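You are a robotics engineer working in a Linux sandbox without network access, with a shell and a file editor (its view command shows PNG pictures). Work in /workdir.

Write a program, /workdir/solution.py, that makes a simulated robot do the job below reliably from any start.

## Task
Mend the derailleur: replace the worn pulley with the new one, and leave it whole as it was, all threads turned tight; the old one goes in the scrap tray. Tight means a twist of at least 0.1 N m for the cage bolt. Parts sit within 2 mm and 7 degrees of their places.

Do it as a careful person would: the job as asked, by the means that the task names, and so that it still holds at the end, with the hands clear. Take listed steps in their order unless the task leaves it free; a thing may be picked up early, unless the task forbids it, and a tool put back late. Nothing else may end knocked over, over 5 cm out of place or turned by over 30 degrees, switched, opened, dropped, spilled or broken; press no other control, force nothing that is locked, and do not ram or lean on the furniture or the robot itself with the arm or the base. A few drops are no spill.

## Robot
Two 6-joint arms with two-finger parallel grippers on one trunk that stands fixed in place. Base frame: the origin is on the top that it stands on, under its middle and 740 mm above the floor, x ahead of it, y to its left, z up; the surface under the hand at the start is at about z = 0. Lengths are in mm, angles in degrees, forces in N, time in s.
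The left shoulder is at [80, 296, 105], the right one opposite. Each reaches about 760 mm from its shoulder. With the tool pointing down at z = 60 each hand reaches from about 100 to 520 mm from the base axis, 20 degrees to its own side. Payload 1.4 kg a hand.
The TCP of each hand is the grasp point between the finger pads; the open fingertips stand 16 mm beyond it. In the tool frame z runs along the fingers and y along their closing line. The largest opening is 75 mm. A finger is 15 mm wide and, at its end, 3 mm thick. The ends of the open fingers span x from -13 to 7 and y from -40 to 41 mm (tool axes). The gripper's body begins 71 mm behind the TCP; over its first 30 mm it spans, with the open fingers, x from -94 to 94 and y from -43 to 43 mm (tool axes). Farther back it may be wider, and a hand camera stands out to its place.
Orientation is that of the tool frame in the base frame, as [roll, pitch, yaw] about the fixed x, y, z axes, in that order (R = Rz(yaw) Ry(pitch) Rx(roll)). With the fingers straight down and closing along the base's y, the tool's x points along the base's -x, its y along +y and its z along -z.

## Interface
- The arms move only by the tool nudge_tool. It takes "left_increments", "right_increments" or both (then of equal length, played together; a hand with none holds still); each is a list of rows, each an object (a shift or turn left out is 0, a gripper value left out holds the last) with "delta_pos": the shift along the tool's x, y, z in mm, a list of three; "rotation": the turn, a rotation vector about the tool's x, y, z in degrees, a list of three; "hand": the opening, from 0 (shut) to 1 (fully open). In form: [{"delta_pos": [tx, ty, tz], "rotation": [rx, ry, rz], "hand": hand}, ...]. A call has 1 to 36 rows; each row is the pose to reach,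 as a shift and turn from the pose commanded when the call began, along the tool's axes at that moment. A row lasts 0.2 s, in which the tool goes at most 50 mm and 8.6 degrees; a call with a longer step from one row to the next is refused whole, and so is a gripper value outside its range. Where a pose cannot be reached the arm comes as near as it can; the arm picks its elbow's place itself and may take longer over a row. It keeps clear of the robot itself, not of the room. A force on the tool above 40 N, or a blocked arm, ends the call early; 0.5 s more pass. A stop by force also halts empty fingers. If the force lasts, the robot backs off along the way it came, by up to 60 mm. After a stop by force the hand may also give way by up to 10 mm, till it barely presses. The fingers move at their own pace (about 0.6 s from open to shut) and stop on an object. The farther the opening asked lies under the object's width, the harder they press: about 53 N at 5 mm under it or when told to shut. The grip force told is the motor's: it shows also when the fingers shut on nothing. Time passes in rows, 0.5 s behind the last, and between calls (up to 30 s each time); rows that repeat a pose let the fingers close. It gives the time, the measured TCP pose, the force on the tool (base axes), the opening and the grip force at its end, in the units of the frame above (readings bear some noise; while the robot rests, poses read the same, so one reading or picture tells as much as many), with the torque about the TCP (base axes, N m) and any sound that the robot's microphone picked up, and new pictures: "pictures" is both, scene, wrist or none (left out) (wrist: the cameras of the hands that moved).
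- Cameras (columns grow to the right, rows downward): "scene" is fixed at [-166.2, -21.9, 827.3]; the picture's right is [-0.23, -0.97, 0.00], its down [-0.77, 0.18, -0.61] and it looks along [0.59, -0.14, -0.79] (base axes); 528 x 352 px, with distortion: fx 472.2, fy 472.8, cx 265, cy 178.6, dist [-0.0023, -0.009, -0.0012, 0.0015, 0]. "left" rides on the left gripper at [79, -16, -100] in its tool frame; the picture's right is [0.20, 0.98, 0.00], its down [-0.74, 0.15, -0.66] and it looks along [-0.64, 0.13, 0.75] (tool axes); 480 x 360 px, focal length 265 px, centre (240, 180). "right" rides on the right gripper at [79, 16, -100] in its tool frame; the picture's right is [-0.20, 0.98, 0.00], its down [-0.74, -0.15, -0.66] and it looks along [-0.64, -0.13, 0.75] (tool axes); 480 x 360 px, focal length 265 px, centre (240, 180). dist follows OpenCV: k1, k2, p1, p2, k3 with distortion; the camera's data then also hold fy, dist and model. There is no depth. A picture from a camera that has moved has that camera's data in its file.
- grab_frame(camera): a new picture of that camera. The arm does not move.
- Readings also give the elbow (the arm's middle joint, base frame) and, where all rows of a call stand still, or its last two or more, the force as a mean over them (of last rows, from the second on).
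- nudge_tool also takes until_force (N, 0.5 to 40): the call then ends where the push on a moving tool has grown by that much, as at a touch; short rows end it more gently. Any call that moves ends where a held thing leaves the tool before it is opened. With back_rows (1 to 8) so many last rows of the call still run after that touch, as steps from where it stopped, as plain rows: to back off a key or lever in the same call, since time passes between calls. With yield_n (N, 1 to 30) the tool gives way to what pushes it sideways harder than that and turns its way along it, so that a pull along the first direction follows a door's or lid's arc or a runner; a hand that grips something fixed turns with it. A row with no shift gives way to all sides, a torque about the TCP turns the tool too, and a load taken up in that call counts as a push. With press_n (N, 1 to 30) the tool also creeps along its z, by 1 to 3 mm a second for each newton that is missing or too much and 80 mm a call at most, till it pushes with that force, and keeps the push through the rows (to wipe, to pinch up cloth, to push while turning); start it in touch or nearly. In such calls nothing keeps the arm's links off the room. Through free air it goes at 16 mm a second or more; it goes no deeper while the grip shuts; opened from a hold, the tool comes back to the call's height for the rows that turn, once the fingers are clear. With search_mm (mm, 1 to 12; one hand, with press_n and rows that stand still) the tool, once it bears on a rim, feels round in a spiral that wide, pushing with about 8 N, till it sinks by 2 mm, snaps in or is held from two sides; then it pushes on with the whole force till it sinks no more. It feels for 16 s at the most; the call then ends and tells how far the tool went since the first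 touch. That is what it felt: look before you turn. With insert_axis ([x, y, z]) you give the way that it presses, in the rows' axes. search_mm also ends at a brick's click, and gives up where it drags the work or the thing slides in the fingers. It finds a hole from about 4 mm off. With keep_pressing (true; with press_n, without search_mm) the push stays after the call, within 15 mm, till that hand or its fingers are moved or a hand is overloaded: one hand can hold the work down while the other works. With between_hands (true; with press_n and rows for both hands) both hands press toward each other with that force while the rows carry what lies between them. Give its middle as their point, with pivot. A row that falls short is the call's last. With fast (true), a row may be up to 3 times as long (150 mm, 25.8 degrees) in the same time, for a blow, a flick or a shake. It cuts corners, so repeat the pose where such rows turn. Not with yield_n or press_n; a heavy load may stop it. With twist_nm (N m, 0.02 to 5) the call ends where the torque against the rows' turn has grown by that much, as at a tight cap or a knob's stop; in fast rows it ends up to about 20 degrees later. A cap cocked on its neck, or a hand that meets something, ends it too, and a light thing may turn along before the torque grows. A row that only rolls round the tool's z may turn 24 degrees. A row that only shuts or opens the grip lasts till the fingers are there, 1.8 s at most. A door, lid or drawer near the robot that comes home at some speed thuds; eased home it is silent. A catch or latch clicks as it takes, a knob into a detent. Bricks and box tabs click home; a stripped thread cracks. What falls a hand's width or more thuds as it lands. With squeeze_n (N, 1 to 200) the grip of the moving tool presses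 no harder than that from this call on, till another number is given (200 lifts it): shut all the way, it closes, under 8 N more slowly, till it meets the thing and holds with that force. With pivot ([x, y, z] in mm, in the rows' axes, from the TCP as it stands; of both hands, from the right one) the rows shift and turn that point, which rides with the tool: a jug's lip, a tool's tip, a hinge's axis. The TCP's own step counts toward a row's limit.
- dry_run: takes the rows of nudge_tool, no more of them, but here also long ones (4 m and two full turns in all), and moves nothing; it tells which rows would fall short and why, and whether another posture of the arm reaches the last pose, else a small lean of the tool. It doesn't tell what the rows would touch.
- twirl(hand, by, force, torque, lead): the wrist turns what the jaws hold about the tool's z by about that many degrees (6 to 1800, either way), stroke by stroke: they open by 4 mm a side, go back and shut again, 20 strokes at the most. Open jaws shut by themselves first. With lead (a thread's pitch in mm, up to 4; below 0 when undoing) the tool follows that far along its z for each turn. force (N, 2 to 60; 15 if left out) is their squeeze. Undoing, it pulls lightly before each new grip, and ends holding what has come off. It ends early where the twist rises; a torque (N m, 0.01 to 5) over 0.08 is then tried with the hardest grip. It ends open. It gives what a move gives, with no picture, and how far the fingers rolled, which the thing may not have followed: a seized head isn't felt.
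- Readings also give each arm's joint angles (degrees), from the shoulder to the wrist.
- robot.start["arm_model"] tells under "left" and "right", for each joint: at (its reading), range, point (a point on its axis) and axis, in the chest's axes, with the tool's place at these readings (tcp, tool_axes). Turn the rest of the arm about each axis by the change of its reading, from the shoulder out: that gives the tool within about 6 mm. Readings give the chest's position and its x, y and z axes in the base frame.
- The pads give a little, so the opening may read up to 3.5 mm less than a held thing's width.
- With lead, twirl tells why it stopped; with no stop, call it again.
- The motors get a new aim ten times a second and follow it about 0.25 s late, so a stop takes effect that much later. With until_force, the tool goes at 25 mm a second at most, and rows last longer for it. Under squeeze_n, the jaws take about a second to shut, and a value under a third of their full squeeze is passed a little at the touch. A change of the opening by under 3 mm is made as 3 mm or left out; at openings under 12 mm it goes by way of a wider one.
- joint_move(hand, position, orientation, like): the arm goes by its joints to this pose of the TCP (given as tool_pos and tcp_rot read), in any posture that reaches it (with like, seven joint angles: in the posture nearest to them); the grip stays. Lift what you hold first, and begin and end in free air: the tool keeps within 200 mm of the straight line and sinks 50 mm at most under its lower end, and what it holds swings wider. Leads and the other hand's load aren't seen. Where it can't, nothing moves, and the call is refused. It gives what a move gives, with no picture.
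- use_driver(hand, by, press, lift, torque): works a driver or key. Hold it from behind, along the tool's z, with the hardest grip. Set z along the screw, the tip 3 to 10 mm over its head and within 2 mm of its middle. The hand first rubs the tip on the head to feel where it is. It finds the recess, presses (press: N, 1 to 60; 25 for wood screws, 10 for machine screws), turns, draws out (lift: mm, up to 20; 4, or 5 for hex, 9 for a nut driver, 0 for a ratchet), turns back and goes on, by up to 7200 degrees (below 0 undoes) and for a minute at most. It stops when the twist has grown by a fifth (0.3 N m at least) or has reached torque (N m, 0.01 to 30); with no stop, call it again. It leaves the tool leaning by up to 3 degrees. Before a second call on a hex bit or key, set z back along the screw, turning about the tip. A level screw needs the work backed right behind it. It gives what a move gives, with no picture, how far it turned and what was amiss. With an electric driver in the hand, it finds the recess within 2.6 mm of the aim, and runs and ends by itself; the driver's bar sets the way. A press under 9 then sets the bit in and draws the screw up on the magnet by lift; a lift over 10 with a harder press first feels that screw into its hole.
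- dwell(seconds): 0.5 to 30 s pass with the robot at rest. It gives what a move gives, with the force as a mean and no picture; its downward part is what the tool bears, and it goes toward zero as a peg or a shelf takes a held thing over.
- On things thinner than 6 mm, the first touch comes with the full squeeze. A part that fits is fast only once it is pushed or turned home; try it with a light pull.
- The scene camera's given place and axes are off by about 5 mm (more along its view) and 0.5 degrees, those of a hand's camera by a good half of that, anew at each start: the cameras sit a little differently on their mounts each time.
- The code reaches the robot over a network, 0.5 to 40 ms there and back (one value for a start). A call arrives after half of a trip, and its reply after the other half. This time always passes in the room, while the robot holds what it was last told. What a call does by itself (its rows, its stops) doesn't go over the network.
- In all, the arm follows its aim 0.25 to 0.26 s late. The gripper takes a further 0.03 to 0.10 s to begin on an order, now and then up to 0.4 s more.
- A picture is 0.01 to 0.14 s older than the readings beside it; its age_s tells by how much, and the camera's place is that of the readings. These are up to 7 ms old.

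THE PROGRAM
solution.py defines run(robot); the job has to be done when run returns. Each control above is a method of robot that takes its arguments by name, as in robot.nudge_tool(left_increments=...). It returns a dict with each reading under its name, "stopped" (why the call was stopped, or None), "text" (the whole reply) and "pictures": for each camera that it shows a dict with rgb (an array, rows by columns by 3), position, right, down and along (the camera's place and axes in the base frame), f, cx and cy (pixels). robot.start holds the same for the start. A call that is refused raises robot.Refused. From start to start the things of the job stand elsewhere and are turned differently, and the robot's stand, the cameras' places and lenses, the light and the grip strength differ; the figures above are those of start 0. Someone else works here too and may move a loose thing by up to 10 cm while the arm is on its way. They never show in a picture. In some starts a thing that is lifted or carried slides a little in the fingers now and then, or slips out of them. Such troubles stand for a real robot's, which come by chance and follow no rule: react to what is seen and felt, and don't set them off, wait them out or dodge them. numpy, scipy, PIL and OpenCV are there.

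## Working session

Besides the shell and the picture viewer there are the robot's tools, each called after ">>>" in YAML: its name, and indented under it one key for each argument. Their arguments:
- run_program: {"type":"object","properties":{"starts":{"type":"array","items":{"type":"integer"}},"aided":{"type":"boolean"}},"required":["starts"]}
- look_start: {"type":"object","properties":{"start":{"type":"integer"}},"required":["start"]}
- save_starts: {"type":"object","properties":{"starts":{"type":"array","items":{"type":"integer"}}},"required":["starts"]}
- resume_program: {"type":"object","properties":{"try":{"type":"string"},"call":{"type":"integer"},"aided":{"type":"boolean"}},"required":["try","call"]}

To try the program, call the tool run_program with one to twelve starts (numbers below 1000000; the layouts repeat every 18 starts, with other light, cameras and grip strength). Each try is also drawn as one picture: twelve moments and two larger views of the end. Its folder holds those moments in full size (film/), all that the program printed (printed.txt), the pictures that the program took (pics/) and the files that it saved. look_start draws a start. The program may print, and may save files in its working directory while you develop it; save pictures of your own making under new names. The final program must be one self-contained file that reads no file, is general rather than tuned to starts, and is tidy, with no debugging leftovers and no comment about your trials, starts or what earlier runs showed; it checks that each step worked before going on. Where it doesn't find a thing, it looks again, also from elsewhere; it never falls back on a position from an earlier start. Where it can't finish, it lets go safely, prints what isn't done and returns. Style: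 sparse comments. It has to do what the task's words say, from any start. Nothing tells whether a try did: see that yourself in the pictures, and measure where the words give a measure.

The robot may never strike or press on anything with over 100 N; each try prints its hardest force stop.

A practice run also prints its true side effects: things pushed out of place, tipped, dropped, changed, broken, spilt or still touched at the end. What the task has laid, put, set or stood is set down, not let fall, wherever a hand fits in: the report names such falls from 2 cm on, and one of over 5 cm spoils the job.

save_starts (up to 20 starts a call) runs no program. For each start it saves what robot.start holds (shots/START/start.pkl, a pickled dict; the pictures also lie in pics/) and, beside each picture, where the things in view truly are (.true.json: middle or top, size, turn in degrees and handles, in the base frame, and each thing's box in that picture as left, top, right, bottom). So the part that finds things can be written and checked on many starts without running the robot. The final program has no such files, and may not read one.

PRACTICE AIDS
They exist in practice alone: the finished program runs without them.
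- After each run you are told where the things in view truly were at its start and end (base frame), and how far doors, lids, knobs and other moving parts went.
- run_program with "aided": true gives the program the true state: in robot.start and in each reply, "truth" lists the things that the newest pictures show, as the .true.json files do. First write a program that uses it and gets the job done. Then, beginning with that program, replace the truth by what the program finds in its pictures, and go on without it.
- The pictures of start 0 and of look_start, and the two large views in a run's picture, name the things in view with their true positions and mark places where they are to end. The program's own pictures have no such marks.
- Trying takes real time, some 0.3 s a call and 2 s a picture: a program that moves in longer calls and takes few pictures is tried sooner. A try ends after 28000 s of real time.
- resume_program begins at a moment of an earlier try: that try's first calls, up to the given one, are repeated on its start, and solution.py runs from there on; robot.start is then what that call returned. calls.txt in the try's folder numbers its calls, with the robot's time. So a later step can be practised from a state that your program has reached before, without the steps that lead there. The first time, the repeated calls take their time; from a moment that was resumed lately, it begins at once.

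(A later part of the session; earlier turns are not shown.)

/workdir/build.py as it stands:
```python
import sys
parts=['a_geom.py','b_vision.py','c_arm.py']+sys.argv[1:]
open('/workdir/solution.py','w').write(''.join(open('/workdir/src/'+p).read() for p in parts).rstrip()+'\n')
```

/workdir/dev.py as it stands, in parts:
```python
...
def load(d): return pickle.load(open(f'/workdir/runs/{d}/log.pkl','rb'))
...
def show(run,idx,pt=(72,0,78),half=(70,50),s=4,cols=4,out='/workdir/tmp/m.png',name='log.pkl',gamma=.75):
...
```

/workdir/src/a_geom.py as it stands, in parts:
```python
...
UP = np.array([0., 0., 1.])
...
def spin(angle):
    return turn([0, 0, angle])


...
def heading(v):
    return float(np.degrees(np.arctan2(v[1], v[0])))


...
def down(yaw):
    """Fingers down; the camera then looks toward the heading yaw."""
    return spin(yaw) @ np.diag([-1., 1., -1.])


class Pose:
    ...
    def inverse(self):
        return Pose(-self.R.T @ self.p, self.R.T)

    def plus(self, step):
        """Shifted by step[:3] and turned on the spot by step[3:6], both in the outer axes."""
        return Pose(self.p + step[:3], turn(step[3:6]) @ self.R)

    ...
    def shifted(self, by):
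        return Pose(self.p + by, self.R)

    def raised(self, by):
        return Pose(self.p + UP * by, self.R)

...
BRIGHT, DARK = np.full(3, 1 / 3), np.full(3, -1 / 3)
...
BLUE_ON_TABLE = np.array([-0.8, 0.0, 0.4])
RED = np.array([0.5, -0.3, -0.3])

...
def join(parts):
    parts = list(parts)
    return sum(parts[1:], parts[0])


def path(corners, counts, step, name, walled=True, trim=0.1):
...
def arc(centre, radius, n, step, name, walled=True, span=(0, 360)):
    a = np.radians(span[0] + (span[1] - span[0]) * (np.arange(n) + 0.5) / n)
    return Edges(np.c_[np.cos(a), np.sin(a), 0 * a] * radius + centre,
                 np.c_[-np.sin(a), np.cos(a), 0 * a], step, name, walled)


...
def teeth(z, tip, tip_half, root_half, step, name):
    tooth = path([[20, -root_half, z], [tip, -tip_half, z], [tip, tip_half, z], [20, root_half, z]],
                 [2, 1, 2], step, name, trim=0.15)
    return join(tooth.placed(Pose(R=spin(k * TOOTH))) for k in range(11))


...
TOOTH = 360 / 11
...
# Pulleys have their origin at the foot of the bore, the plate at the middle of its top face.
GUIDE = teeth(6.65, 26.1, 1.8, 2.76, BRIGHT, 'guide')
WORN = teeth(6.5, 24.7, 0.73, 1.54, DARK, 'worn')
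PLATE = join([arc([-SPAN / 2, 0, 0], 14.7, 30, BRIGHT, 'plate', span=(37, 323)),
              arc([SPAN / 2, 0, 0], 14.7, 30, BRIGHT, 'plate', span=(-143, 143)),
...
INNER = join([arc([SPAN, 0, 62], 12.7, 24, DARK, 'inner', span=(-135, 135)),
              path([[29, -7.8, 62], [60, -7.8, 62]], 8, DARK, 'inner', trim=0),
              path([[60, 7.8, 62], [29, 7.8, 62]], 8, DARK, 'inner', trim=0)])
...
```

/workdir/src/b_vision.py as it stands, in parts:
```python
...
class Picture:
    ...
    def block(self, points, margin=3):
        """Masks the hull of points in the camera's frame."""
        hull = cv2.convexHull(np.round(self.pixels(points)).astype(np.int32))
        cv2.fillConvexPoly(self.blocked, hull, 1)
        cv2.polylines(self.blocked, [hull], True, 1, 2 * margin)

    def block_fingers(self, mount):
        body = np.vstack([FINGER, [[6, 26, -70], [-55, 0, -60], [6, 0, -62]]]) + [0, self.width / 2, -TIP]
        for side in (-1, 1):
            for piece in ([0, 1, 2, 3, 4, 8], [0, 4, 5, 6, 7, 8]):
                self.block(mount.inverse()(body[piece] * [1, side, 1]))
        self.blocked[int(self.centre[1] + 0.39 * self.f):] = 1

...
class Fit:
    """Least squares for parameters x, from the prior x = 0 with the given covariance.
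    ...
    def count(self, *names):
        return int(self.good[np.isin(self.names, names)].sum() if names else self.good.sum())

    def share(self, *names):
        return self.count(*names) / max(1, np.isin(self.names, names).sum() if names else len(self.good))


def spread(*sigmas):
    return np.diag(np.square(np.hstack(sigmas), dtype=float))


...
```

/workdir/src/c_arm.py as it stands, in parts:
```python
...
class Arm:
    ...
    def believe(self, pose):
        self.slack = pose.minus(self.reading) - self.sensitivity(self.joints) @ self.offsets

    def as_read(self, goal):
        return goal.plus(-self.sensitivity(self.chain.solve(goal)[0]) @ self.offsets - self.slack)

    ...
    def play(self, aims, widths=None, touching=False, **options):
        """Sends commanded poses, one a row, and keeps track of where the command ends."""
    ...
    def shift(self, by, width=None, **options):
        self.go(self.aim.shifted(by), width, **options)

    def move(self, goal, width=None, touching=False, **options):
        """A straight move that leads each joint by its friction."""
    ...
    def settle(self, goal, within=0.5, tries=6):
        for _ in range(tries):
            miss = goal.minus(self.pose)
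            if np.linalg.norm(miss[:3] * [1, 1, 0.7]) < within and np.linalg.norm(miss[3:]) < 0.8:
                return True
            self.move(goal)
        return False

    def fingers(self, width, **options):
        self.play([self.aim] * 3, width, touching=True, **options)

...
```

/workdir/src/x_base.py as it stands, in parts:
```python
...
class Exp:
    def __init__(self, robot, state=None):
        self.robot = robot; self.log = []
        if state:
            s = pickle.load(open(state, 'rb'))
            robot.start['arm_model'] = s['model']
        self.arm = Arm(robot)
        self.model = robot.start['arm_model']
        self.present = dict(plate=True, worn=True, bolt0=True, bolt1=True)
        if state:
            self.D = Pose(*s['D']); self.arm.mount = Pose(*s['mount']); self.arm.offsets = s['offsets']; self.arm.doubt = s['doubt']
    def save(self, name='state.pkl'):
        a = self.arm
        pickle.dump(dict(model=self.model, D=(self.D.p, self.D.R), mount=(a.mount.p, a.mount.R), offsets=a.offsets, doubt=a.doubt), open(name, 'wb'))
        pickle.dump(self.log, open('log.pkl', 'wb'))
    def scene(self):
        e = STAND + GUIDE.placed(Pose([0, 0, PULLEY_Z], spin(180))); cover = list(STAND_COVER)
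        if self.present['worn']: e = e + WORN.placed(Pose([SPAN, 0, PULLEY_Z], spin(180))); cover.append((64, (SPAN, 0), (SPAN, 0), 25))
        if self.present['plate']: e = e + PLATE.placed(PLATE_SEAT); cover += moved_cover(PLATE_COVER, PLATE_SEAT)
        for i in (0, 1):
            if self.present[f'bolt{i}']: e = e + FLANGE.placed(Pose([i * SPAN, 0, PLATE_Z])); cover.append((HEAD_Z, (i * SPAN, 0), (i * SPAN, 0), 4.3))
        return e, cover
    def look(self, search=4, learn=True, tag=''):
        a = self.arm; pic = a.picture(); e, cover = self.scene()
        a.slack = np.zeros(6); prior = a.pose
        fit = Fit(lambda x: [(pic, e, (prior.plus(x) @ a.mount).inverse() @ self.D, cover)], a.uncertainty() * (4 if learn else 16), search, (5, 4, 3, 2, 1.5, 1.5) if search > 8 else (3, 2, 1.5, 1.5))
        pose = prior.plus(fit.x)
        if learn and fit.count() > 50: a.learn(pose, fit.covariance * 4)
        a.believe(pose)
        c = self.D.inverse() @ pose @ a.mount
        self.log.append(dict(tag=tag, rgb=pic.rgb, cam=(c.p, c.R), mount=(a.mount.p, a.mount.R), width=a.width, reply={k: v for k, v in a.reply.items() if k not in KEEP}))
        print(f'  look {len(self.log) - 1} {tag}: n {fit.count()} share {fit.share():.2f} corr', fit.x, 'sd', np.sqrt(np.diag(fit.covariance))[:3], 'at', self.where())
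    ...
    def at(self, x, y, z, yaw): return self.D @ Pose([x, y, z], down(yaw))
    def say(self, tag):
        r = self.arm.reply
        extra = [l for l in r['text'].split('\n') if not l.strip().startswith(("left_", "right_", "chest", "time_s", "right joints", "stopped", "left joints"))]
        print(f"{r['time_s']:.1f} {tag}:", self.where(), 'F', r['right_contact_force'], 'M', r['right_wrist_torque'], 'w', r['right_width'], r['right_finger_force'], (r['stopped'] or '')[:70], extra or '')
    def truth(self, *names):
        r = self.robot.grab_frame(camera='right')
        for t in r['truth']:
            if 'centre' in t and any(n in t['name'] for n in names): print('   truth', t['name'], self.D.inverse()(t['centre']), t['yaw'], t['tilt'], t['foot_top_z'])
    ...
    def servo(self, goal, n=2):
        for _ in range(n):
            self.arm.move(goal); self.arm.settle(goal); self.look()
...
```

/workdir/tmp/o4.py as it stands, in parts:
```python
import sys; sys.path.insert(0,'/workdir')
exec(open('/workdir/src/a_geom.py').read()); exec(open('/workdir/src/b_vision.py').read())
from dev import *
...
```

View /workdir/tmp/m.png

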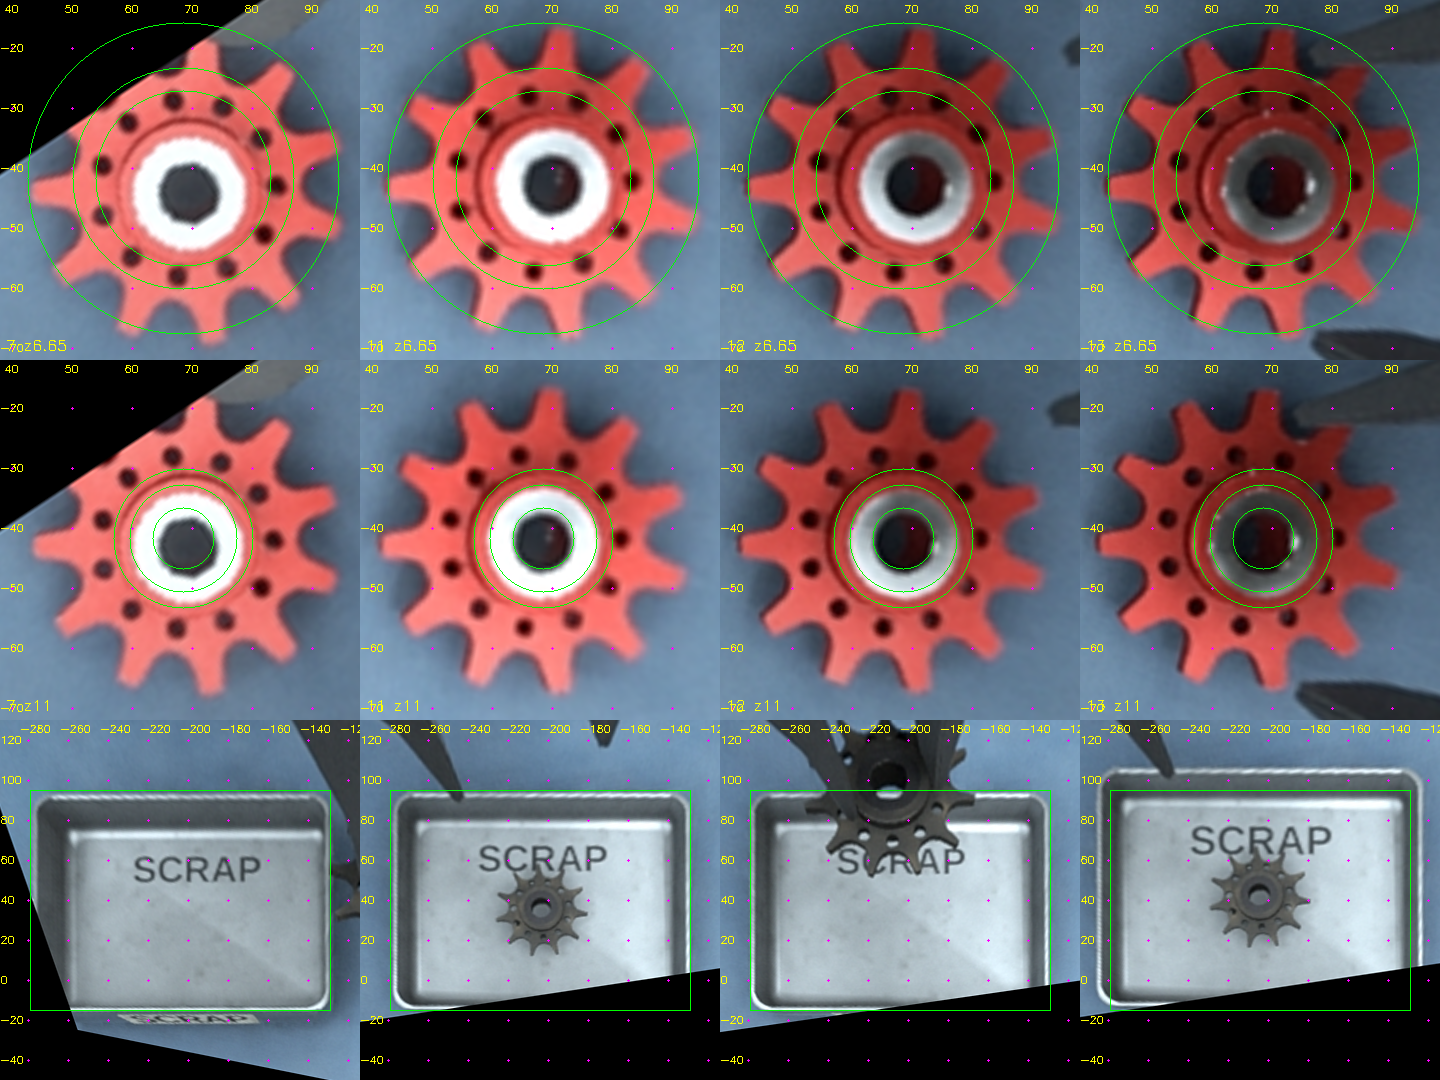

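```bash
cd /workdir; python3 - <<'E'
s=open('/workdir/src/a_geom.py').read()
s=s.replace("RED = np.array([0.5, -0.3, -0.3])","RED = np.array([0.6, -0.3, -0.3])")
s=s.replace('''PLATE = join([''','''NEW = teeth(6.65, 26.1, 1.8, 2.76, RED, 'new') + arc([0, 0, 11], 9.2, 20, -RED, 'ring', walled=False)
PLATE = join([''')
open('/workdir/src/a_geom.py','w').write(s)
s=open('/workdir/src/x_base.py').read()
s=s.replace("        if self.present['plate']: e","        if not self.present['worn'] and not self.present.get('new'): e = e + INNER\n        if self.present['plate']: e")
s=s.replace("        a.slack = np.zeros(6); prior = a.pose","        self.pic = pic; keep = pic.blocked.copy()\n        if self.load is not None: pic.block(a.mount.inverse()(self.load))\n        a.slack = np.zeros(6); prior = a.pose")
s=s.replace("        a.believe(pose)\n","        a.believe(pose); pic.blocked = keep; pic.camera = pose @ a.mount\n")
s=s.replace("self.robot = robot; self.log = []","self.robot = robot; self.log = []; self.load = None")
s+='''
    def part(self, edges, guess, sig, spins=True, search=6):
        pic = self.pic; best = None
        for s in (np.arange(6) * TOOTH / 6 if spins else [0]):
            g = guess @ Pose(R=spin(s))
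            fit = Fit(lambda x: [(pic, edges, pic.camera.inverse() @ g.plus(x), ())], spread(*sig), search)
            if best is None or fit.count() > best[0].count(): best = fit, g.plus(fit.x)
        fit, pose = best; d = self.D.inverse() @ pose
        print('   part', fit.count(), round(fit.share(), 2), d.p, 'axis', np.degrees(d.R[:2, 2]), 'yaw', round(heading(d.R[:, 0]), 1), 'sd', np.sqrt(np.diag(fit.covariance)))
        return pose
'''
open('/workdir/src/x_base.py','w').write(s)
E
cat > src/x9.py <<'E'

def run(robot):
    X = Exp(robot, '/workdir/runs/012_start1/above.pkl'); a = X.arm
    X.present['bolt1'] = X.present['bolt0'] = X.present['plate'] = X.present['worn'] = False
    a.move(X.at(69, -42, 100, -50)); a.move(X.at(69, -42, 30, -50)); X.look(tag='red')
    P = X.part(NEW, X.D @ Pose([69, -42, 0]), ([3] * 3, [5] * 3))
    g = Pose(P.p + UP * 6.65, X.at(0, 0, 0, -50).R)
    a.settle(g.raised(8)); a.move(g.raised(-2), pace=2, touching=True); X.say('touch')
    a.fingers(0, squeeze_n=40); X.say('grip'); X.truth('new')
    a.shift([0, 0, 22], pace=4, touching=True); X.look(tag='held'); X.truth('new')
    P = X.part(NEW, Pose(a.pose.p - UP * 6.65, P.R), ([2] * 3, [3] * 3), False)
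    held = a.pose.inverse() @ P; print('held', held.p)
    X.load = held(arc([0, 0, 6], 27, 16, RED, '').points)
    a.move(X.at(69, -42, 100, -50), pace=12); a.move(X.at(72, 0, 100, 60), pace=12); X.look(tag='held'); X.truth('new')
    P = X.part(NEW, a.pose @ held, ([1] * 3, [2] * 3), False); held = a.pose.inverse() @ P; print('held', held.p)
    yaw = heading((X.D.inverse() @ P).R[:, 0])
    goal = X.D @ Pose([72, 0, 62], spin(yaw)) @ held.inverse()
    for off in ((0, 0), (0.8, 0), (0, 0.8), (-1.5, 0), (0, -1.5), (2.5, 0), (0, 0)):
        g = goal.shifted(X.D.R @ [*off, 0])
        X.servo(g.raised(17), 1); a.settle(g.raised(17), 0.4)
        for h in (11, 6, -3):
            a.move(g.raised(h), pace=1.5, touching=True)
            print('     off', off, 'h', h, 'pulley at', (X.D.inverse() @ a.pose @ held).p, a.force)
        X.look(tag='in'); P = X.part(NEW, a.pose @ held, ([1] * 3, [2] * 3), False); X.truth('new')
        held = a.pose.inverse() @ P; print('held', held.p); goal = X.D @ Pose([72, 0, 62], spin(yaw)) @ held.inverse()
        if off == (0, 0): X.save('in.pkl')
        a.move(g.raised(19), pace=2, touching=True); X.say('out')
    X.save('end.pkl')
E
python3 build.py x_base.py x9.py
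```

```text
(no output)
```

>>> resume_program:
  try: "runs/012_start1"
  call: 426
  aided: true

```text
start 1: the program ran to its end; ended at 767 s after 124 calls; force stops 0; side effects: jockey new is still touched; picture: runs/013_start1/film.png
truly, at the start (base frame, mm): guide pulley middle [341.0, -203.0, 67.0], turned -45.0 degrees; new pulley middle [360.0, -281.0, 5.0], turned -11.0 degrees; cage plate middle [366.0, -228.0, 80.0], turned -45.0 degrees; cage bolt middle [341.0, -202.0, 75.0], turned -45.0 degrees; cage bolt middle [392.0, -253.0, 75.0], turned -45.0 degrees; worn pulley middle [392.0, -254.0, 67.0], turned -45.0 degrees; scrap tray top [225.0, -30.0, 4.0], turned -45.0 degrees; derailleur parts board middle [564.0, -419.0, 26.0], turned -66.0 degrees; hex driver middle [629.0, -467.0, 84.0], turned -66.0 degrees; scrap tray middle [225.0, -30.0, 13.0], turned -45.0 degrees; derailleur leaflet middle [567.0, 33.0, 133.0], turned -36.0 degrees
truly, at the end (base frame, mm): guide pulley middle [341.0, -203.0, 67.0], turned -45.0 degrees; new pulley middle [392.0, -252.0, 86.0], turned 99.0 degrees; cage plate middle [258.0, -226.0, 7.0], turned -45.0 degrees; cage bolt middle [234.0, -200.0, 7.0], turned 63.0 degrees; worn pulley middle [224.0, -29.0, 9.0], turned 65.0 degrees; scrap tray top [225.0, -30.0, 4.0], turned -45.0 degrees; derailleur parts board middle [564.0, -419.0, 26.0], turned -66.0 degrees; scrap tray middle [225.0, -30.0, 13.0], turned -45.0 degrees; hex driver middle [629.0, -467.0, 84.0], turned -66.0 degrees; derailleur leaflet middle [567.0, 33.0, 133.0], turned -36.0 degrees
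d [0.23 0.06 0.27 0.3  0.37 0.14]
   truth new pulley [69.3  0.  78. ] 99.0 2 [72.0, 85.0]
held [ 0.03 -0.16  8.39]
727.1 out: [70.84  0.76 89.66  0.94 -0.48 59.93] F [0.1, 0.1, -0.5] M [0.0, -0.02, -0.01] w 22.4 35.6  
  look 11 : n 62 share 0.86 corr [-0.08  0.47 -0.32 -0.01  0.05  0.13] sd [0.08 0.1  0.27] at [71.05 -0.75 87.05  0.79 -0.6  60.23]
     off (0, -1.5) h 11 pulley at [72.   -1.   71.87] [0.5 0.4 0.7]
     off (0, -1.5) h 6 pulley at [72.54 -0.86 71.37] [1.1 0.7 5.6]
     off (0, -1.5) h -3 pulley at [72.86 -1.01 71.18] [ 0.6 -0.5  7.8]
  look 12 in: n 60 share 0.82 corr [-0.28  0.06  0.56  0.07 -0.02 -0.02] sd [0.08 0.11 0.26] at [72.31 -1.29 80.12  1.68 -1.22 59.99]
   part 43 0.96 [72.52 -1.12 71.76] axis [-0.61 -0.92] yaw 127.7 sd [0.22 0.06 0.27 0.29 0.37 0.14]
   truth new pulley [71.42 -0.71 78.  ] 99.0 3 [72.0, 85.0]
held [ 0.05 -0.08  8.36]
742.9 out: [72.61 -1.86 89.2   0.72 -0.49 59.79] F [1.2, 0.6, 0.2] M [0.01, 0.0, -0.02] w 22.4 35.7  
  look 13 : n 58 share 0.79 corr [-0.03  0.01 -0.22  0.09  0.06  0.05] sd [0.08 0.11 0.28] at [74.73  0.24 86.78  0.62 -0.72 60.26]
     off (2.5, 0) h 11 pulley at [73.57 -1.27 72.41] [-0.8  0.3 -1. ]
     off (2.5, 0) h 6 pulley at [74.37 -1.17 71.71] [ 2.1 -0.3  5.9]
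     off (2.5, 0) h -3 pulley at [74.13 -1.03 71.83] [2.3 0.2 8.6]
  look 14 in: n 62 share 0.85 corr [-0.14  0.75  0.16 -0.01  0.04  0.15] sd [0.08 0.1  0.24] at [73.28 -0.74 80.35  1.51 -1.16 60.07]
   part 43 0.96 [73.54 -0.56 71.89] axis [-0.48 -0.74] yaw 127.7 sd [0.22 0.06 0.26 0.3  0.37 0.14]
   truth new pulley [72.12  0.   79.  ] 99.0 3 [72.0, 85.0]
held [-0.   -0.09  8.47]
756.1 out: [73.77 -0.15 88.23  0.38 -0.32 60.27] F [-0.7, 0.5, -0.8] M [0.0, -0.02, -0.02] w 22.4 35.6  
  look 15 : n 61 share 0.85 corr [-0.06 -0.17 -0.18 -0.08  0.07 -0.01] sd [0.08 0.11 0.27] at [72.41 -0.42 87.01  0.9  -0.73 60.02]
     off (0, 0) h 11 pulley at [71.96 -1.16 74.04] [-0.5 -0.1 -0.3]
     off (0, 0) h 6 pulley at [72.31  0.19 68.54] [-0.5  0.5  1.1]
     off (0, 0) h -3 pulley at [71.91 -0.01 60.95] [-0.5 -0.7  1.6]
  look 16 in: n 60 share 0.83 corr [ 0.24 -0.37  0.08  0.03  0.02  0.  ] sd [0.08 0.11 0.24] at [72.07 -0.04 69.64  0.95 -0.77 60.23]
   part 43 0.98 [72.42  0.11 61.07] axis [-0.25 -0.35] yaw 127.8 sd [0.24 0.06 0.29 0.3  0.38 0.14]
   truth new pulley [70.71  0.   68.  ] 99.0 2 [62.0, 74.0]
held [-0.13 -0.2   8.57]
767.2 out: [72.43  0.72 88.17  0.69 -0.64 60.23] F [1.1, -0.2, -0.1] M [0.0, -0.03, -0.01] w 22.4 35.4
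```

```bash
cd /workdir; cut -c1-150 runs/013_start1/printed.txt ; tail -1 runs/013_start1/calls.txt
```

```text
  look 0 red: n 26 share 0.68 corr [ 0.23  0.37  0.18  0.15 -0.06 -0.04] sd [0.1  0.14 0.16] at [ 68.27 -43.8   30.32   0.22   0.02 -50.43]
   part 44 0.81 [ 68.92 -43.67  -2.01] axis [0.31 1.1 ] yaw 17.9 sd [0.15 0.33 0.56 0.41 0.44 0.16]
663.3 touch: [ 68.39 -43.29   6.95   0.19  -0.2  -49.89] F [-1.2, -0.7, 4.3] M [-0.05, 0.07, 0.07] w 36.5 0.7  
664.8 grip: [ 68.51 -43.47   7.15   0.31   0.14 -49.79] F [-0.8, 0.2, 4.7] M [-0.04, 0.06, 0.01] w 22.4 35.6  
   truth new pulley [ 68.59 -41.72   5.  ] -10.0 0 [0.0, 11.0]
  look 1 held: n 23 share 0.56 corr [ 0.43 -0.14 -0.14  0.12 -0.04 -0.14] sd [0.11 0.16 0.15] at [ 68.22 -43.2   20.13  -0.01   0.75 -49.92]
   truth new pulley [ 67.88 -42.43  18.  ] -10.0 0 [13.0, 24.0]
   part 22 0.49 [ 67.96 -43.54  11.94] axis [1.21 0.58] yaw 18.3 sd [0.19 0.38 0.57 0.48 0.41 0.21]
held [-0.16 -0.33  8.2 ]
  look 2 held: n 65 share 0.83 corr [ 0.54 -0.7  -0.29  0.08 -0.01 -0.21] sd [0.08 0.1  0.27] at [ 74.08   0.5  100.9    0.15  -0.19  59.8 ]
   truth new pulley [72.83  0.71 99.  ] 100.0 1 [94.0, 105.0]
   part 42 0.95 [74.45  0.5  92.32] axis [-0.25  0.41] yaw 127.9 sd [0.25 0.06 0.3  0.32 0.41 0.15]
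held [-0.16 -0.3   8.58]
  look 3 : n 57 share 0.79 corr [-0.1  -0.19 -0.47  0.04  0.18  0.02] sd [0.08 0.11 0.27] at [72.14 -0.26 87.01  0.92 -0.31 59.81]
     off (0, 0) h 11 pulley at [72.33 -0.57 72.32] [ 1.2  0.2 -0.8]
     off (0, 0) h 6 pulley at [72.16  0.26 67.63] [ 1.   0.8 -0.8]
     off (0, 0) h -3 pulley at [72.24  0.21 60.23] [ 1.2 -0.3  1.8]
  look 4 in: n 59 share 0.83 corr [-0.08 -0.05  0.22  0.02  0.09  0.03] sd [0.08 0.12 0.24] at [71.82  0.22 69.43  0.67 -0.07 59.83]
   part 44 0.98 [72.09  0.32 60.92] axis [ 0.36 -0.14] yaw 128.0 sd [0.24 0.06 0.3  0.3  0.38 0.14]
   truth new pulley [70.    0.71 68.  ] 99.0 1 [62.0, 74.0]
held [-0.13 -0.22  8.51]
686.4 out: [72.    0.39 87.82  0.38  0.07 59.8 ] F [0.3, 0.2, -1.0] M [-0.03, -0.01, 0.02] w 22.4 35.4  
  look 5 : n 62 share 0.86 corr [-0.32  0.4  -0.25 -0.06  0.09  0.07] sd [0.08 0.11 0.28] at [72.29 -0.51 87.    0.42 -0.23 59.87]
     off (0.8, 0) h 11 pulley at [72.92 -0.34 73.2 ] [ 0.5 -0.6  0. ]
     off (0.8, 0) h 6 pulley at [72.88 -0.2  69.49] [-1.4  0.4  0. ]
     off (0.8, 0) h -3 pulley at [71.44  0.75 60.89] [2.1 0.1 2.8]
  look 6 in: n 59 share 0.83 corr [ 0.04 -0.85 -0.17  0.08  0.19 -0.05] sd [0.08 0.11 0.24] at [72.19 -0.01 69.44  0.8  -0.42 59.66]
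   part 43 0.96 [72.48  0.07 60.96] axis [ 0.   -0.19] yaw 127.7 sd [0.24 0.06 0.3  0.3  0.39 0.14]
   truth new pulley [70.71  0.   68.  ] 99.0 2 [62.0, 74.0]
held [-0.09 -0.22  8.47]
700.3 out: [73.55 -0.15 90.48  0.62 -0.42 59.61] F [-1.0, 0.3, -0.6] M [0.0, -0.03, 0.0] w 22.4 35.0  
  look 7 : n 61 share 0.84 corr [ 0.03 -0.5  -0.23  0.09  0.06 -0.1 ] sd [0.08 0.1  0.26] at [72.13  0.64 86.95  0.66 -0.46 59.6 ]
     off (0, 0.8) h 11 pulley at [71.94 -0.8  71.88] [1.3 1.1 1.9]
     off (0, 0.8) h 6 pulley at [71.49 -0.14 71.38] [ 0.9 -0.9  3.4]
     off (0, 0.8) h -3 pulley at [70.98  0.23 71.01] [-0.1 -0.7  6.6]
  look 8 in: n 60 share 0.85 corr [-0.11 -0.19  0.58  0.02  0.    0.08] sd [0.08 0.11 0.26] at [70.66 -0.14 80.06  1.25 -0.9  59.98]
   part 44 0.98 [70.93 -0.04 71.62] axis [-0.4  -0.42] yaw 127.9 sd [0.23 0.06 0.28 0.3  0.37 0.14]
   truth new pulley [69.3  0.  78. ] 100.0 2 [72.0, 85.0]
held [ 0.01 -0.17  8.44]
714.4 out: [71.15  0.32 89.94  0.4  -0.38 59.78] F [-1.2, 0.3, -1.3] M [0.0, 0.0, -0.01] w 22.4 35.1  
  look 9 : n 63 share 0.86 corr [ 0.02 -0.22 -0.12 -0.01  0.03 -0.02] sd [0.08 0.1  0.27] at [70.61  0.08 86.8   0.84 -0.55 59.88]
     off (-1.5, 0) h 11 pulley at [70.75 -0.04 73.27] [0.2 0.  0. ]
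     off (-1.5, 0) h 6 pulley at [71.02  0.29 71.56] [ 0.8 -0.8  4.3]
     off (-1.5, 0) h -3 pulley at [70.45  0.58 71.08] [0.6 0.7 6.9]
  look 10 in: n 60 share 0.85 corr [-0.05 -0.69  0.56  0.11  0.01 -0.07] sd [0.08 0.11 0.25] at [70.6  -0.06 80.08  1.48 -0.94 60.04]
   part 44 0.98 [70.86  0.04 71.69] axis [-0.36 -0.69] yaw 127.9 sd [0.23 0.06 0.27 0.3  0.37 0.14]
   truth new pulley [69.3  0.  78. ] 99.0 2 [72.0, 85.0]
held [ 0.03 -0.16  8.39]
727.1 out: [70.84  0.76 89.66  0.94 -0.48 59.93] F [0.1, 0.1, -0.5] M [0.0, -0.02, -0.01] w 22.4 35.6  
  look 11 : n 62 share 0.86 corr [-0.08  0.47 -0.32 -0.01  0.05  0.13] sd [0.08 0.1  0.27] at [71.05 -0.75 87.05  0.79 -0.6  60.23]
     off (0, -1.5) h 11 pulley at [72.   -1.   71.87] [0.5 0.4 0.7]
     off (0, -1.5) h 6 pulley at [72.54 -0.86 71.37] [1.1 0.7 5.6]
     off (0, -1.5) h -3 pulley at [72.86 -1.01 71.18] [ 0.6 -0.5  7.8]
  look 12 in: n 60 share 0.82 corr [-0.28  0.06  0.56  0.07 -0.02 -0.02] sd [0.08 0.11 0.26] at [72.31 -1.29 80.12  1.68 -1.22 59.99]
   part 43 0.96 [72.52 -1.12 71.76] axis [-0.61 -0.92] yaw 127.7 sd [0.22 0.06 0.27 0.29 0.37 0.14]
   truth new pulley [71.42 -0.71 78.  ] 99.0 3 [72.0, 85.0]
held [ 0.05 -0.08  8.36]
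742.9 out: [72.61 -1.86 89.2   0.72 -0.49 59.79] F [1.2, 0.6, 0.2] M [0.01, 0.0, -0.02] w 22.4 35.7  
  look 13 : n 58 share 0.79 corr [-0.03  0.01 -0.22  0.09  0.06  0.05] sd [0.08 0.11 0.28] at [74.73  0.24 86.78  0.62 -0.72 60.26]
     off (2.5, 0) h 11 pulley at [73.57 -1.27 72.41] [-0.8  0.3 -1. ]
     off (2.5, 0) h 6 pulley at [74.37 -1.17 71.71] [ 2.1 -0.3  5.9]
     off (2.5, 0) h -3 pulley at [74.13 -1.03 71.83] [2.3 0.2 8.6]
  look 14 in: n 62 share 0.85 corr [-0.14  0.75  0.16 -0.01  0.04  0.15] sd [0.08 0.1  0.24] at [73.28 -0.74 80.35  1.51 -1.16 60.07]
   part 43 0.96 [73.54 -0.56 71.89] axis [-0.48 -0.74] yaw 127.7 sd [0.22 0.06 0.26 0.3  0.37 0.14]
   truth new pulley [72.12  0.   79.  ] 99.0 3 [72.0, 85.0]
held [-0.   -0.09  8.47]
756.1 out: [73.77 -0.15 88.23  0.38 -0.32 60.27] F [-0.7, 0.5, -0.8] M [0.0, -0.02, -0.02] w 22.4 35.6  
  look 15 : n 61 share 0.85 corr [-0.06 -0.17 -0.18 -0.08  0.07 -0.01] sd [0.08 0.11 0.27] at [72.41 -0.42 87.01  0.9  -0.73 60.02]
     off (0, 0) h 11 pulley at [71.96 -1.16 74.04] [-0.5 -0.1 -0.3]
     off (0, 0) h 6 pulley at [72.31  0.19 68.54] [-0.5  0.5  1.1]
     off (0, 0) h -3 pulley at [71.91 -0.01 60.95] [-0.5 -0.7  1.6]
  look 16 in: n 60 share 0.83 corr [ 0.24 -0.37  0.08  0.03  0.02  0.  ] sd [0.08 0.11 0.24] at [72.07 -0.04 69.64  0.95 -0.77 60.23]
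   part 43 0.98 [72.42  0.11 61.07] axis [-0.25 -0.35] yaw 127.8 sd [0.24 0.06 0.29 0.3  0.38 0.14]
   truth new pulley [70.71  0.   68.  ] 99.0 2 [62.0, 74.0]
held [-0.13 -0.2   8.57]
767.2 out: [72.43  0.72 88.17  0.69 -0.64 60.23] F [1.1, -0.2, -0.1] M [0.0, -0.03, -0.01] w 22.4 35.4  
550 767.2 s nudge_tool
```

```bash
cd /workdir; cat > tmp/red.py <<'E'
import sys; sys.path.insert(0,'/workdir')
exec(open('/workdir/src/a_geom.py').read()); exec(open('/workdir/src/b_vision.py').read())
from dev import *
def pic(e):
    p=Picture(dict(rgb=e['rgb'],f=265.2,cx=240,cy=180),e['width']); p.block_fingers(Pose(*e['mount'])); p.camera=Pose(*e['cam']); return p
def model(m,step=RED):
    return teeth(6.65+m[0],26.1+m[1],1.8+m[2],2.76+m[3],step,'new')+arc([0,0,11+m[4]],9.2+m[5],20,-RED,'ring',walled=False)
def run(pics,G,free):
    def lay(x):
        return [(p,model(x[:6]),p.camera.inverse()@G.plus(np.r_[x[6+3*i:8+3*i],0,0,0,x[8+3*i]]),()) for i,p in enumerate(pics)]
    f=Fit(lay,spread(free,[1.5,1.5,2]*len(pics)),0,(5,4,3,2,1.5,1.5))
    print(f.count(),f.share(),f.x[:6],np.sqrt(np.diag(f.covariance))[:6]); print(f.x[6:].reshape(-1,3).T)
L=load('012_start1')
pics=[pic(L[i]) for i in (10,11,12,13)]
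run(pics,Pose([68.6,-42.4,0],spin(34.5-32.7)),[1e-3,1,1,1,1,1])
L=load('013_start1')
pics=[pic(L[i]) for i in (4,6,16)]
run(pics,Pose([72,0,62],spin(128)),[1e-3,1,1,1,1,1])
L=load('011_start1')
def run2(pics,G,free,base,step):
    def lay(x):
        return [(p,teeth(*(np.array(base)+x[:4]),step,'t'),p.camera.inverse()@G.plus(np.r_[x[4:6],0,0,0,x[6]]),()) for i,p in enumerate(pics)]
    f=Fit(lay,spread(free,[1.5,1.5,2]),0,(3,2,1.5,1.5))
    print(f.count(),f.share(),f.x,np.sqrt(np.diag(f.covariance)))
run2([pic(L[i]) for i in (0,2,5,6)],Pose([0,0,62],spin(180)),[1]*4,(6.65,26.1,1.8,2.76),BRIGHT)
run2([pic(L[i]) for i in (0,1,2,3,4,5)],Pose([72,0,62],spin(180)),[1]*4,(6.5,24.7,.73,1.54),DARK)
E
python3 tmp/red.py; python3 -c "
from dev import *
show('013_start1',[1,2,4,8],pt=None,half=(100,75),s=3.5,cols=2)"
```

```text
80 0.36363636363636365 [ 0.    0.    0.    0.   -0.37 -0.15] [0.   1.   1.   1.   0.81 0.05]
[[ 0.05 -0.02  0.1   0.14]
 [-0.11 -0.15 -0.28 -0.19]
 [ 0.   -0.   -0.    0.  ]]
134 0.9925925925925926 [ 0.   -0.09 -0.16 -0.17 -0.34 -0.17] [0.   0.04 0.07 0.07 0.09 0.03]
[[-0.28  0.06  0.01]
 [-0.11 -0.33 -0.26]
 [-0.13 -0.3  -0.13]]
111 0.9568965517241379 [ 0.05 -0.07 -0.02 -0.07  0.01 -0.   -0.02] [0.08 0.07 0.07 0.08 0.02 0.02 0.04]
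157 0.8010204081632653 [-0.03  0.1   0.06 -0.   -0.   -0.02  0.04] [0.08 0.08 0.08 0.09 0.03 0.02 0.05]
```

View /workdir/tmp/m.png

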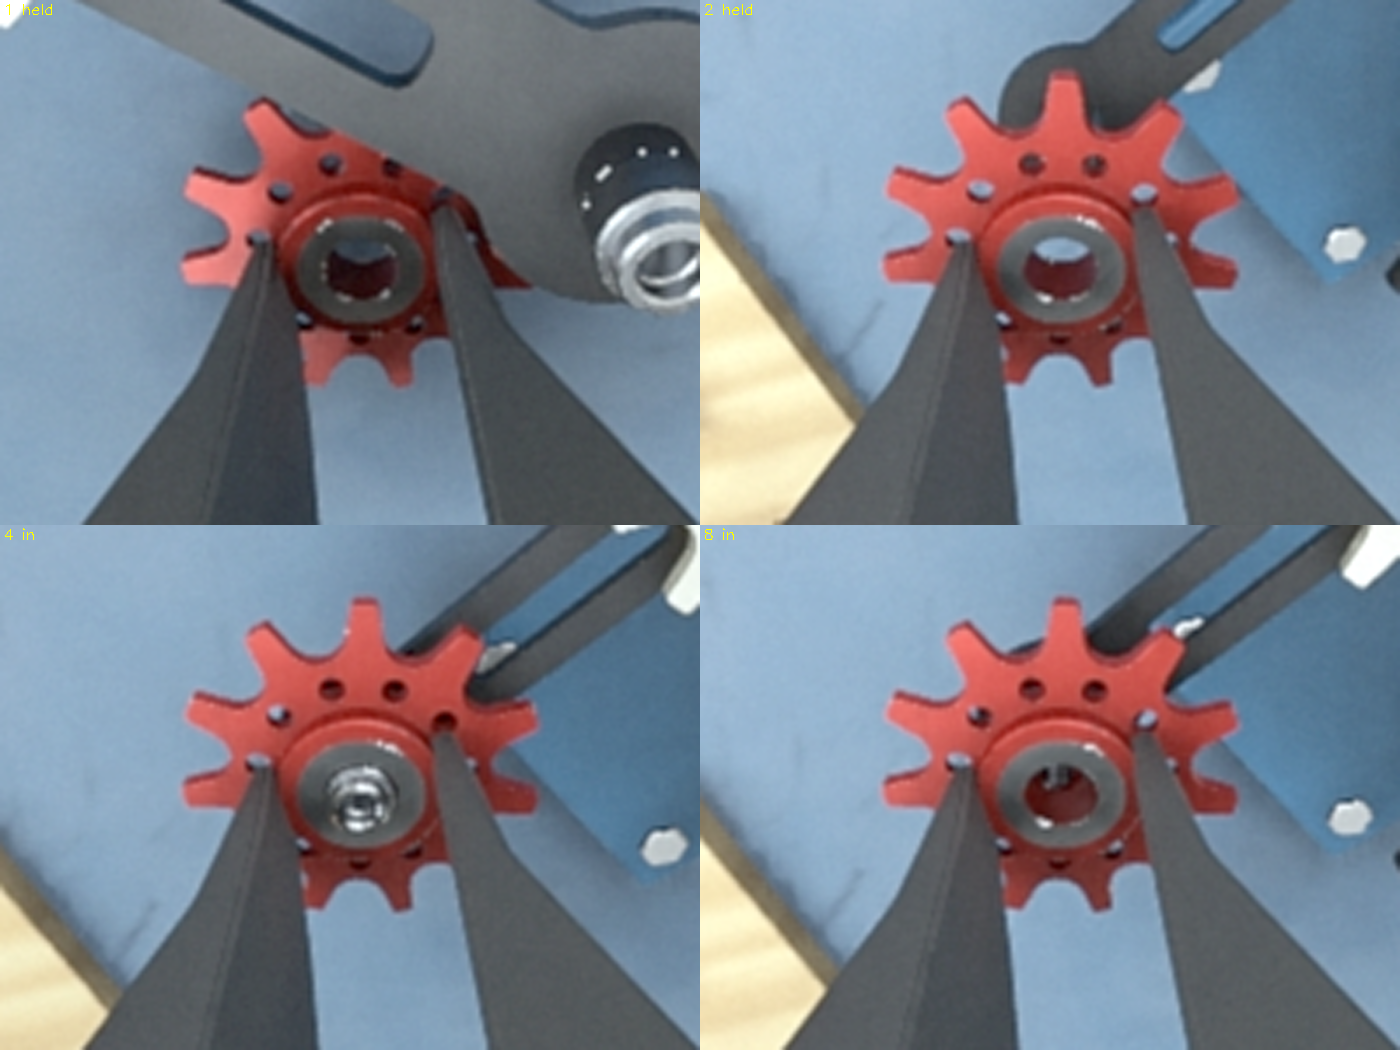

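```bash
cd /workdir; python3 - <<'E'
s=open('/workdir/src/a_geom.py').read()
s=s.replace("NEW = teeth(6.65, 26.1, 1.8, 2.76, RED, 'new') + arc([0, 0, 11], 9.2, 20, -RED, 'ring', walled=False)","NEW = teeth(6.65, 26.0, 1.66, 2.6, RED, 'new') + arc([0, 0, 10.65], 9.04, 20, -RED, 'ring', walled=False)")
s=s.replace("GUIDE = teeth(6.65, 26.1, 1.8, 2.76,","GUIDE = teeth(6.68, 26.05, 1.78, 2.7,").replace("WORN = teeth(6.5, 24.7, 0.73, 1.54,","WORN = teeth(6.5, 24.78, 0.78, 1.54,")
open('/workdir/src/a_geom.py','w').write(s)
s=open('/workdir/src/c_arm.py').read()
s=s.rstrip()+'''

    def rub(self, goal, reach, press):
        """Slides to and fro through a pose, each time another way, bearing down by press mm."""
        aim = self.as_read(goal).raised(-press)
        self.play([aim.shifted(spin(k * 7.5) @ [reach * np.sin(k * np.pi / 4.5), 0, 0]) for k in range(1, 37)],
                  touching=True)

'''
open('/workdir/src/c_arm.py','w').write(s)
E
cat > src/x10.py <<'E'

def run(robot):
    X = Exp(robot, '/workdir/runs/013_start1/end.pkl'); a = X.arm
    X.present['bolt1'] = X.present['bolt0'] = X.present['plate'] = X.present['worn'] = False
    held = Pose([0, 0, 7.2], down(0) @ spin(68))
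    X.load = held(arc([0, 0, 6], 27, 16, RED, '').points)
    X.look(tag='held'); X.truth('new')
    P = X.part(NEW, a.pose @ held, ([1] * 3, [2] * 3), True); held = a.pose.inverse() @ P; print('held', held.p)
    yaw = heading((X.D.inverse() @ P).R[:, 0])
    goal = X.D @ Pose([72, 0, 62], spin(yaw)) @ held.inverse()
    for off in ((1.2, 0), (0, 1.2), (-1.5, 0), (0, -1.5), (2.5, 0), (-2, 2), (0, 0)):
        g = goal.shifted(X.D.R @ [*off, 0])
        X.servo(g.raised(17), 1); a.settle(g.raised(17), 0.4)
        a.move(g.raised(8), pace=1.5, touching=True)
        print('     off', off, 'pulley at', (X.D.inverse() @ a.pose @ held).p, a.force)
        for k in range(3):
            h = (a.pose.p - goal.p)[2]
            a.rub(g.raised(h), 2.5, 3)
            print('     rubbed', (X.D.inverse() @ a.pose @ held).p, a.force)
            if (a.pose.p - goal.p)[2] < 9: break
        a.move(g.raised(-3), pace=1.5, touching=True)
        print('     pushed', (X.D.inverse() @ a.pose @ held).p, a.force); X.truth('new')
        if off == (0, 0): break
        a.move(g.raised(19), pace=2, touching=True); X.say('out')
    a.fingers(34); a.shift([0, 0, 20]); X.load = None; X.present['new'] = True
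    X.look(tag='on'); X.part(NEW, X.D @ Pose([72, 0, 62], spin(yaw)), ([1] * 3, [2] * 3), False); X.truth('new')
    a.move(X.at(72, 0, 110, 60)); a.move(X.at(-41, -75, 110, 60)); X.look(tag='plate')
    a.move(X.at(-41, -75, 50, 60)); X.look(tag='plate')
    P = X.part(PLATE, X.D @ Pose([-41.5, -75, 3]), ([3] * 3, [1, 1, 3]), False)
    a.move(X.at(-41, -75, 30, 0), 14); X.look(tag='plate')
    P = X.part(PLATE, P, ([2] * 3, [1, 1, 2]), False); X.truth('plate', 'bolt')
    X.save('end.pkl')
E
python3 build.py x_base.py x10.py
```

```text
(no output)
```

>>> resume_program:
  try: "runs/013_start1"
  call: 550
  aided: true

```text
start 1: the program ran to its end; ended at 967 s after 122 calls; force stops 0; side effects: none; picture: runs/014_start1/film.png
truly, at the start (base frame, mm): guide pulley middle [341.0, -203.0, 67.0], turned -45.0 degrees; new pulley middle [360.0, -281.0, 5.0], turned -11.0 degrees; cage plate middle [366.0, -228.0, 80.0], turned -45.0 degrees; cage bolt middle [341.0, -202.0, 75.0], turned -45.0 degrees; cage bolt middle [392.0, -253.0, 75.0], turned -45.0 degrees; worn pulley middle [392.0, -254.0, 67.0], turned -45.0 degrees; scrap tray top [225.0, -30.0, 4.0], turned -45.0 degrees; derailleur parts board middle [564.0, -419.0, 26.0], turned -66.0 degrees; hex driver middle [629.0, -467.0, 84.0], turned -66.0 degrees; scrap tray middle [225.0, -30.0, 13.0], turned -45.0 degrees; derailleur leaflet middle [567.0, 33.0, 133.0], turned -36.0 degrees
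truly, at the end (base frame, mm): guide pulley middle [341.0, -203.0, 67.0], turned -45.0 degrees; new pulley middle [392.0, -252.0, 67.0], turned 98.0 degrees; cage plate middle [258.0, -226.0, 7.0], turned -45.0 degrees; cage bolt middle [234.0, -200.0, 7.0], turned 63.0 degrees; cage bolt middle [286.0, -251.0, 7.0], turned 66.0 degrees; worn pulley middle [224.0, -29.0, 9.0], turned 65.0 degrees; scrap tray top [225.0, -30.0, 4.0], turned -45.0 degrees; scrap tray middle [225.0, -30.0, 13.0], turned -45.0 degrees; derailleur parts board middle [564.0, -419.0, 26.0], turned -66.0 degrees; derailleur leaflet middle [567.0, 33.0, 133.0], turned -36.0 degrees; hex driver middle [629.0, -467.0, 84.0], turned -66.0 degrees

  look 5 : n 61 share 0.84 corr [ 0.11  0.91  0.02 -0.04 -0.09  0.13] sd [0.07 0.11 0.27] at [75.13  0.28 88.11  0.62 -0.31 60.17]
     off (2.5, 0) pulley at [73.56 -0.71 72.37] [-1.  -0.4  0.6]
     rubbed [73.33 -0.17 72.55] [0.4 0.1 0.8]
     rubbed [73.74 -0.57 72.45] [0. 0. 2.]
     rubbed [73.63 -0.56 72.45] [ 0.1  0.3 -0.6]
     pushed [73.26 -0.23 72.25] [-0.1  0.3  8.5]
   truth new pulley [72.12  0.   79.  ] 98.0 2 [72.0, 85.0]
910.6 out: [74.64  1.01 89.07  0.72  0.16 60.25] F [-0.6, -0.3, -0.5] M [0.04, 0.04, -0.02] w 22.1 35.5  
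  look 6 : n 61 share 0.84 corr [-0.37  0.44 -0.26  0.03  0.04  0.1 ] sd [0.08 0.1  0.28] at [70.75  3.04 87.62  0.77 -0.07 60.25]
     off (-2, 2) pulley at [70.11  1.15 72.3 ] [1.1 0.1 2.8]
     rubbed [70.88  0.54 72.31] [1.1 0.1 2.5]
     rubbed [71.08  0.83 69.81] [-0.6 -0.5  0. ]
     pushed [70.53  0.84 61.21] [ 3.4 -0.2  3.5]
   truth new pulley [70.    0.71 68.  ] 98.0 1 [62.0, 74.0]
940.2 out: [71.79  0.86 87.67  0.   -0.22 60.16] F [-0.9, -0.4, -0.4] M [-0.03, -0.06, 0.02] w 22.1 34.9  
  look 7 : n 56 share 0.78 corr [ 0.21 -0.21 -0.08  0.06  0.04 -0.1 ] sd [0.08 0.11 0.28] at [72.48  0.12 86.18  0.44 -0.05 60.06]
     off (0, 0) pulley at [71.53  0.39 68.94] [0.9 0.  0.5]
     rubbed [72.12  0.78 66.44] [0.4 0.5 0.7]
     pushed [72.12  0.77 61.45] [0.3 0.  2.6]
   truth new pulley [70.71  1.41 68.  ] 98.0 1 [62.0, 74.0]
  look 8 on: n 56 share 0.77 corr [ 0.43 -0.4   0.14  0.1  -0.09 -0.14] sd [0.08 0.12 0.28] at [71.45 -0.42 83.3   0.34 -0.09 60.22]
   part 48 1.0 [71.95  0.2  61.5 ] axis [0.57 0.74] yaw 126.5 sd [0.25 0.05 0.35 0.32 0.3  0.13]
   truth new pulley [70.71  1.41 67.  ] 98.0 0 [62.0, 73.0]
  look 9 plate: n 45 share 0.85 corr [-0.09 -0.33 -0.29  0.01 -0.25 -0.19] sd [0.37 0.19 0.37] at [-41.98 -75.97 109.44   0.07   0.09  59.75]
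  look 10 plate: n 15 share 0.83 corr [ 0.65  0.29  0.23 -0.03 -0.17 -0.01] sd [0.7  0.34 0.41] at [-42.3  -74.69  48.88   0.24  -0.04  59.94]
   part 44 1.0 [-41.48 -75.46   2.83] axis [-0.05 -0.24] yaw 0.1 sd [0.2  0.11 0.66 0.59 0.78 0.25]
  look 11 plate: n 34 share 0.97 corr [ 1.11 -0.16 -0.02 -0.08 -0.28 -0.09] sd [0.21 0.16 0.18] at [-41.31 -74.55  30.2   -0.11  -0.62   0.06]
   part 41 0.91 [-41.32 -75.22   3.35] axis [ 0.31 -0.13] yaw 0.2 sd [0.11 0.18 0.52 0.55 0.61 0.13]
   truth cage plate [-42.43 -74.95   7.  ] -45.0 0 [0.0, 14.0]
   truth cage bolt [-77.78 -73.54   7.  ] 63.0 0 [0.0, 13.0]
   truth cage bolt [ -4.95 -72.83   7.  ] 66.0 0 [0.0, 13.0]
```

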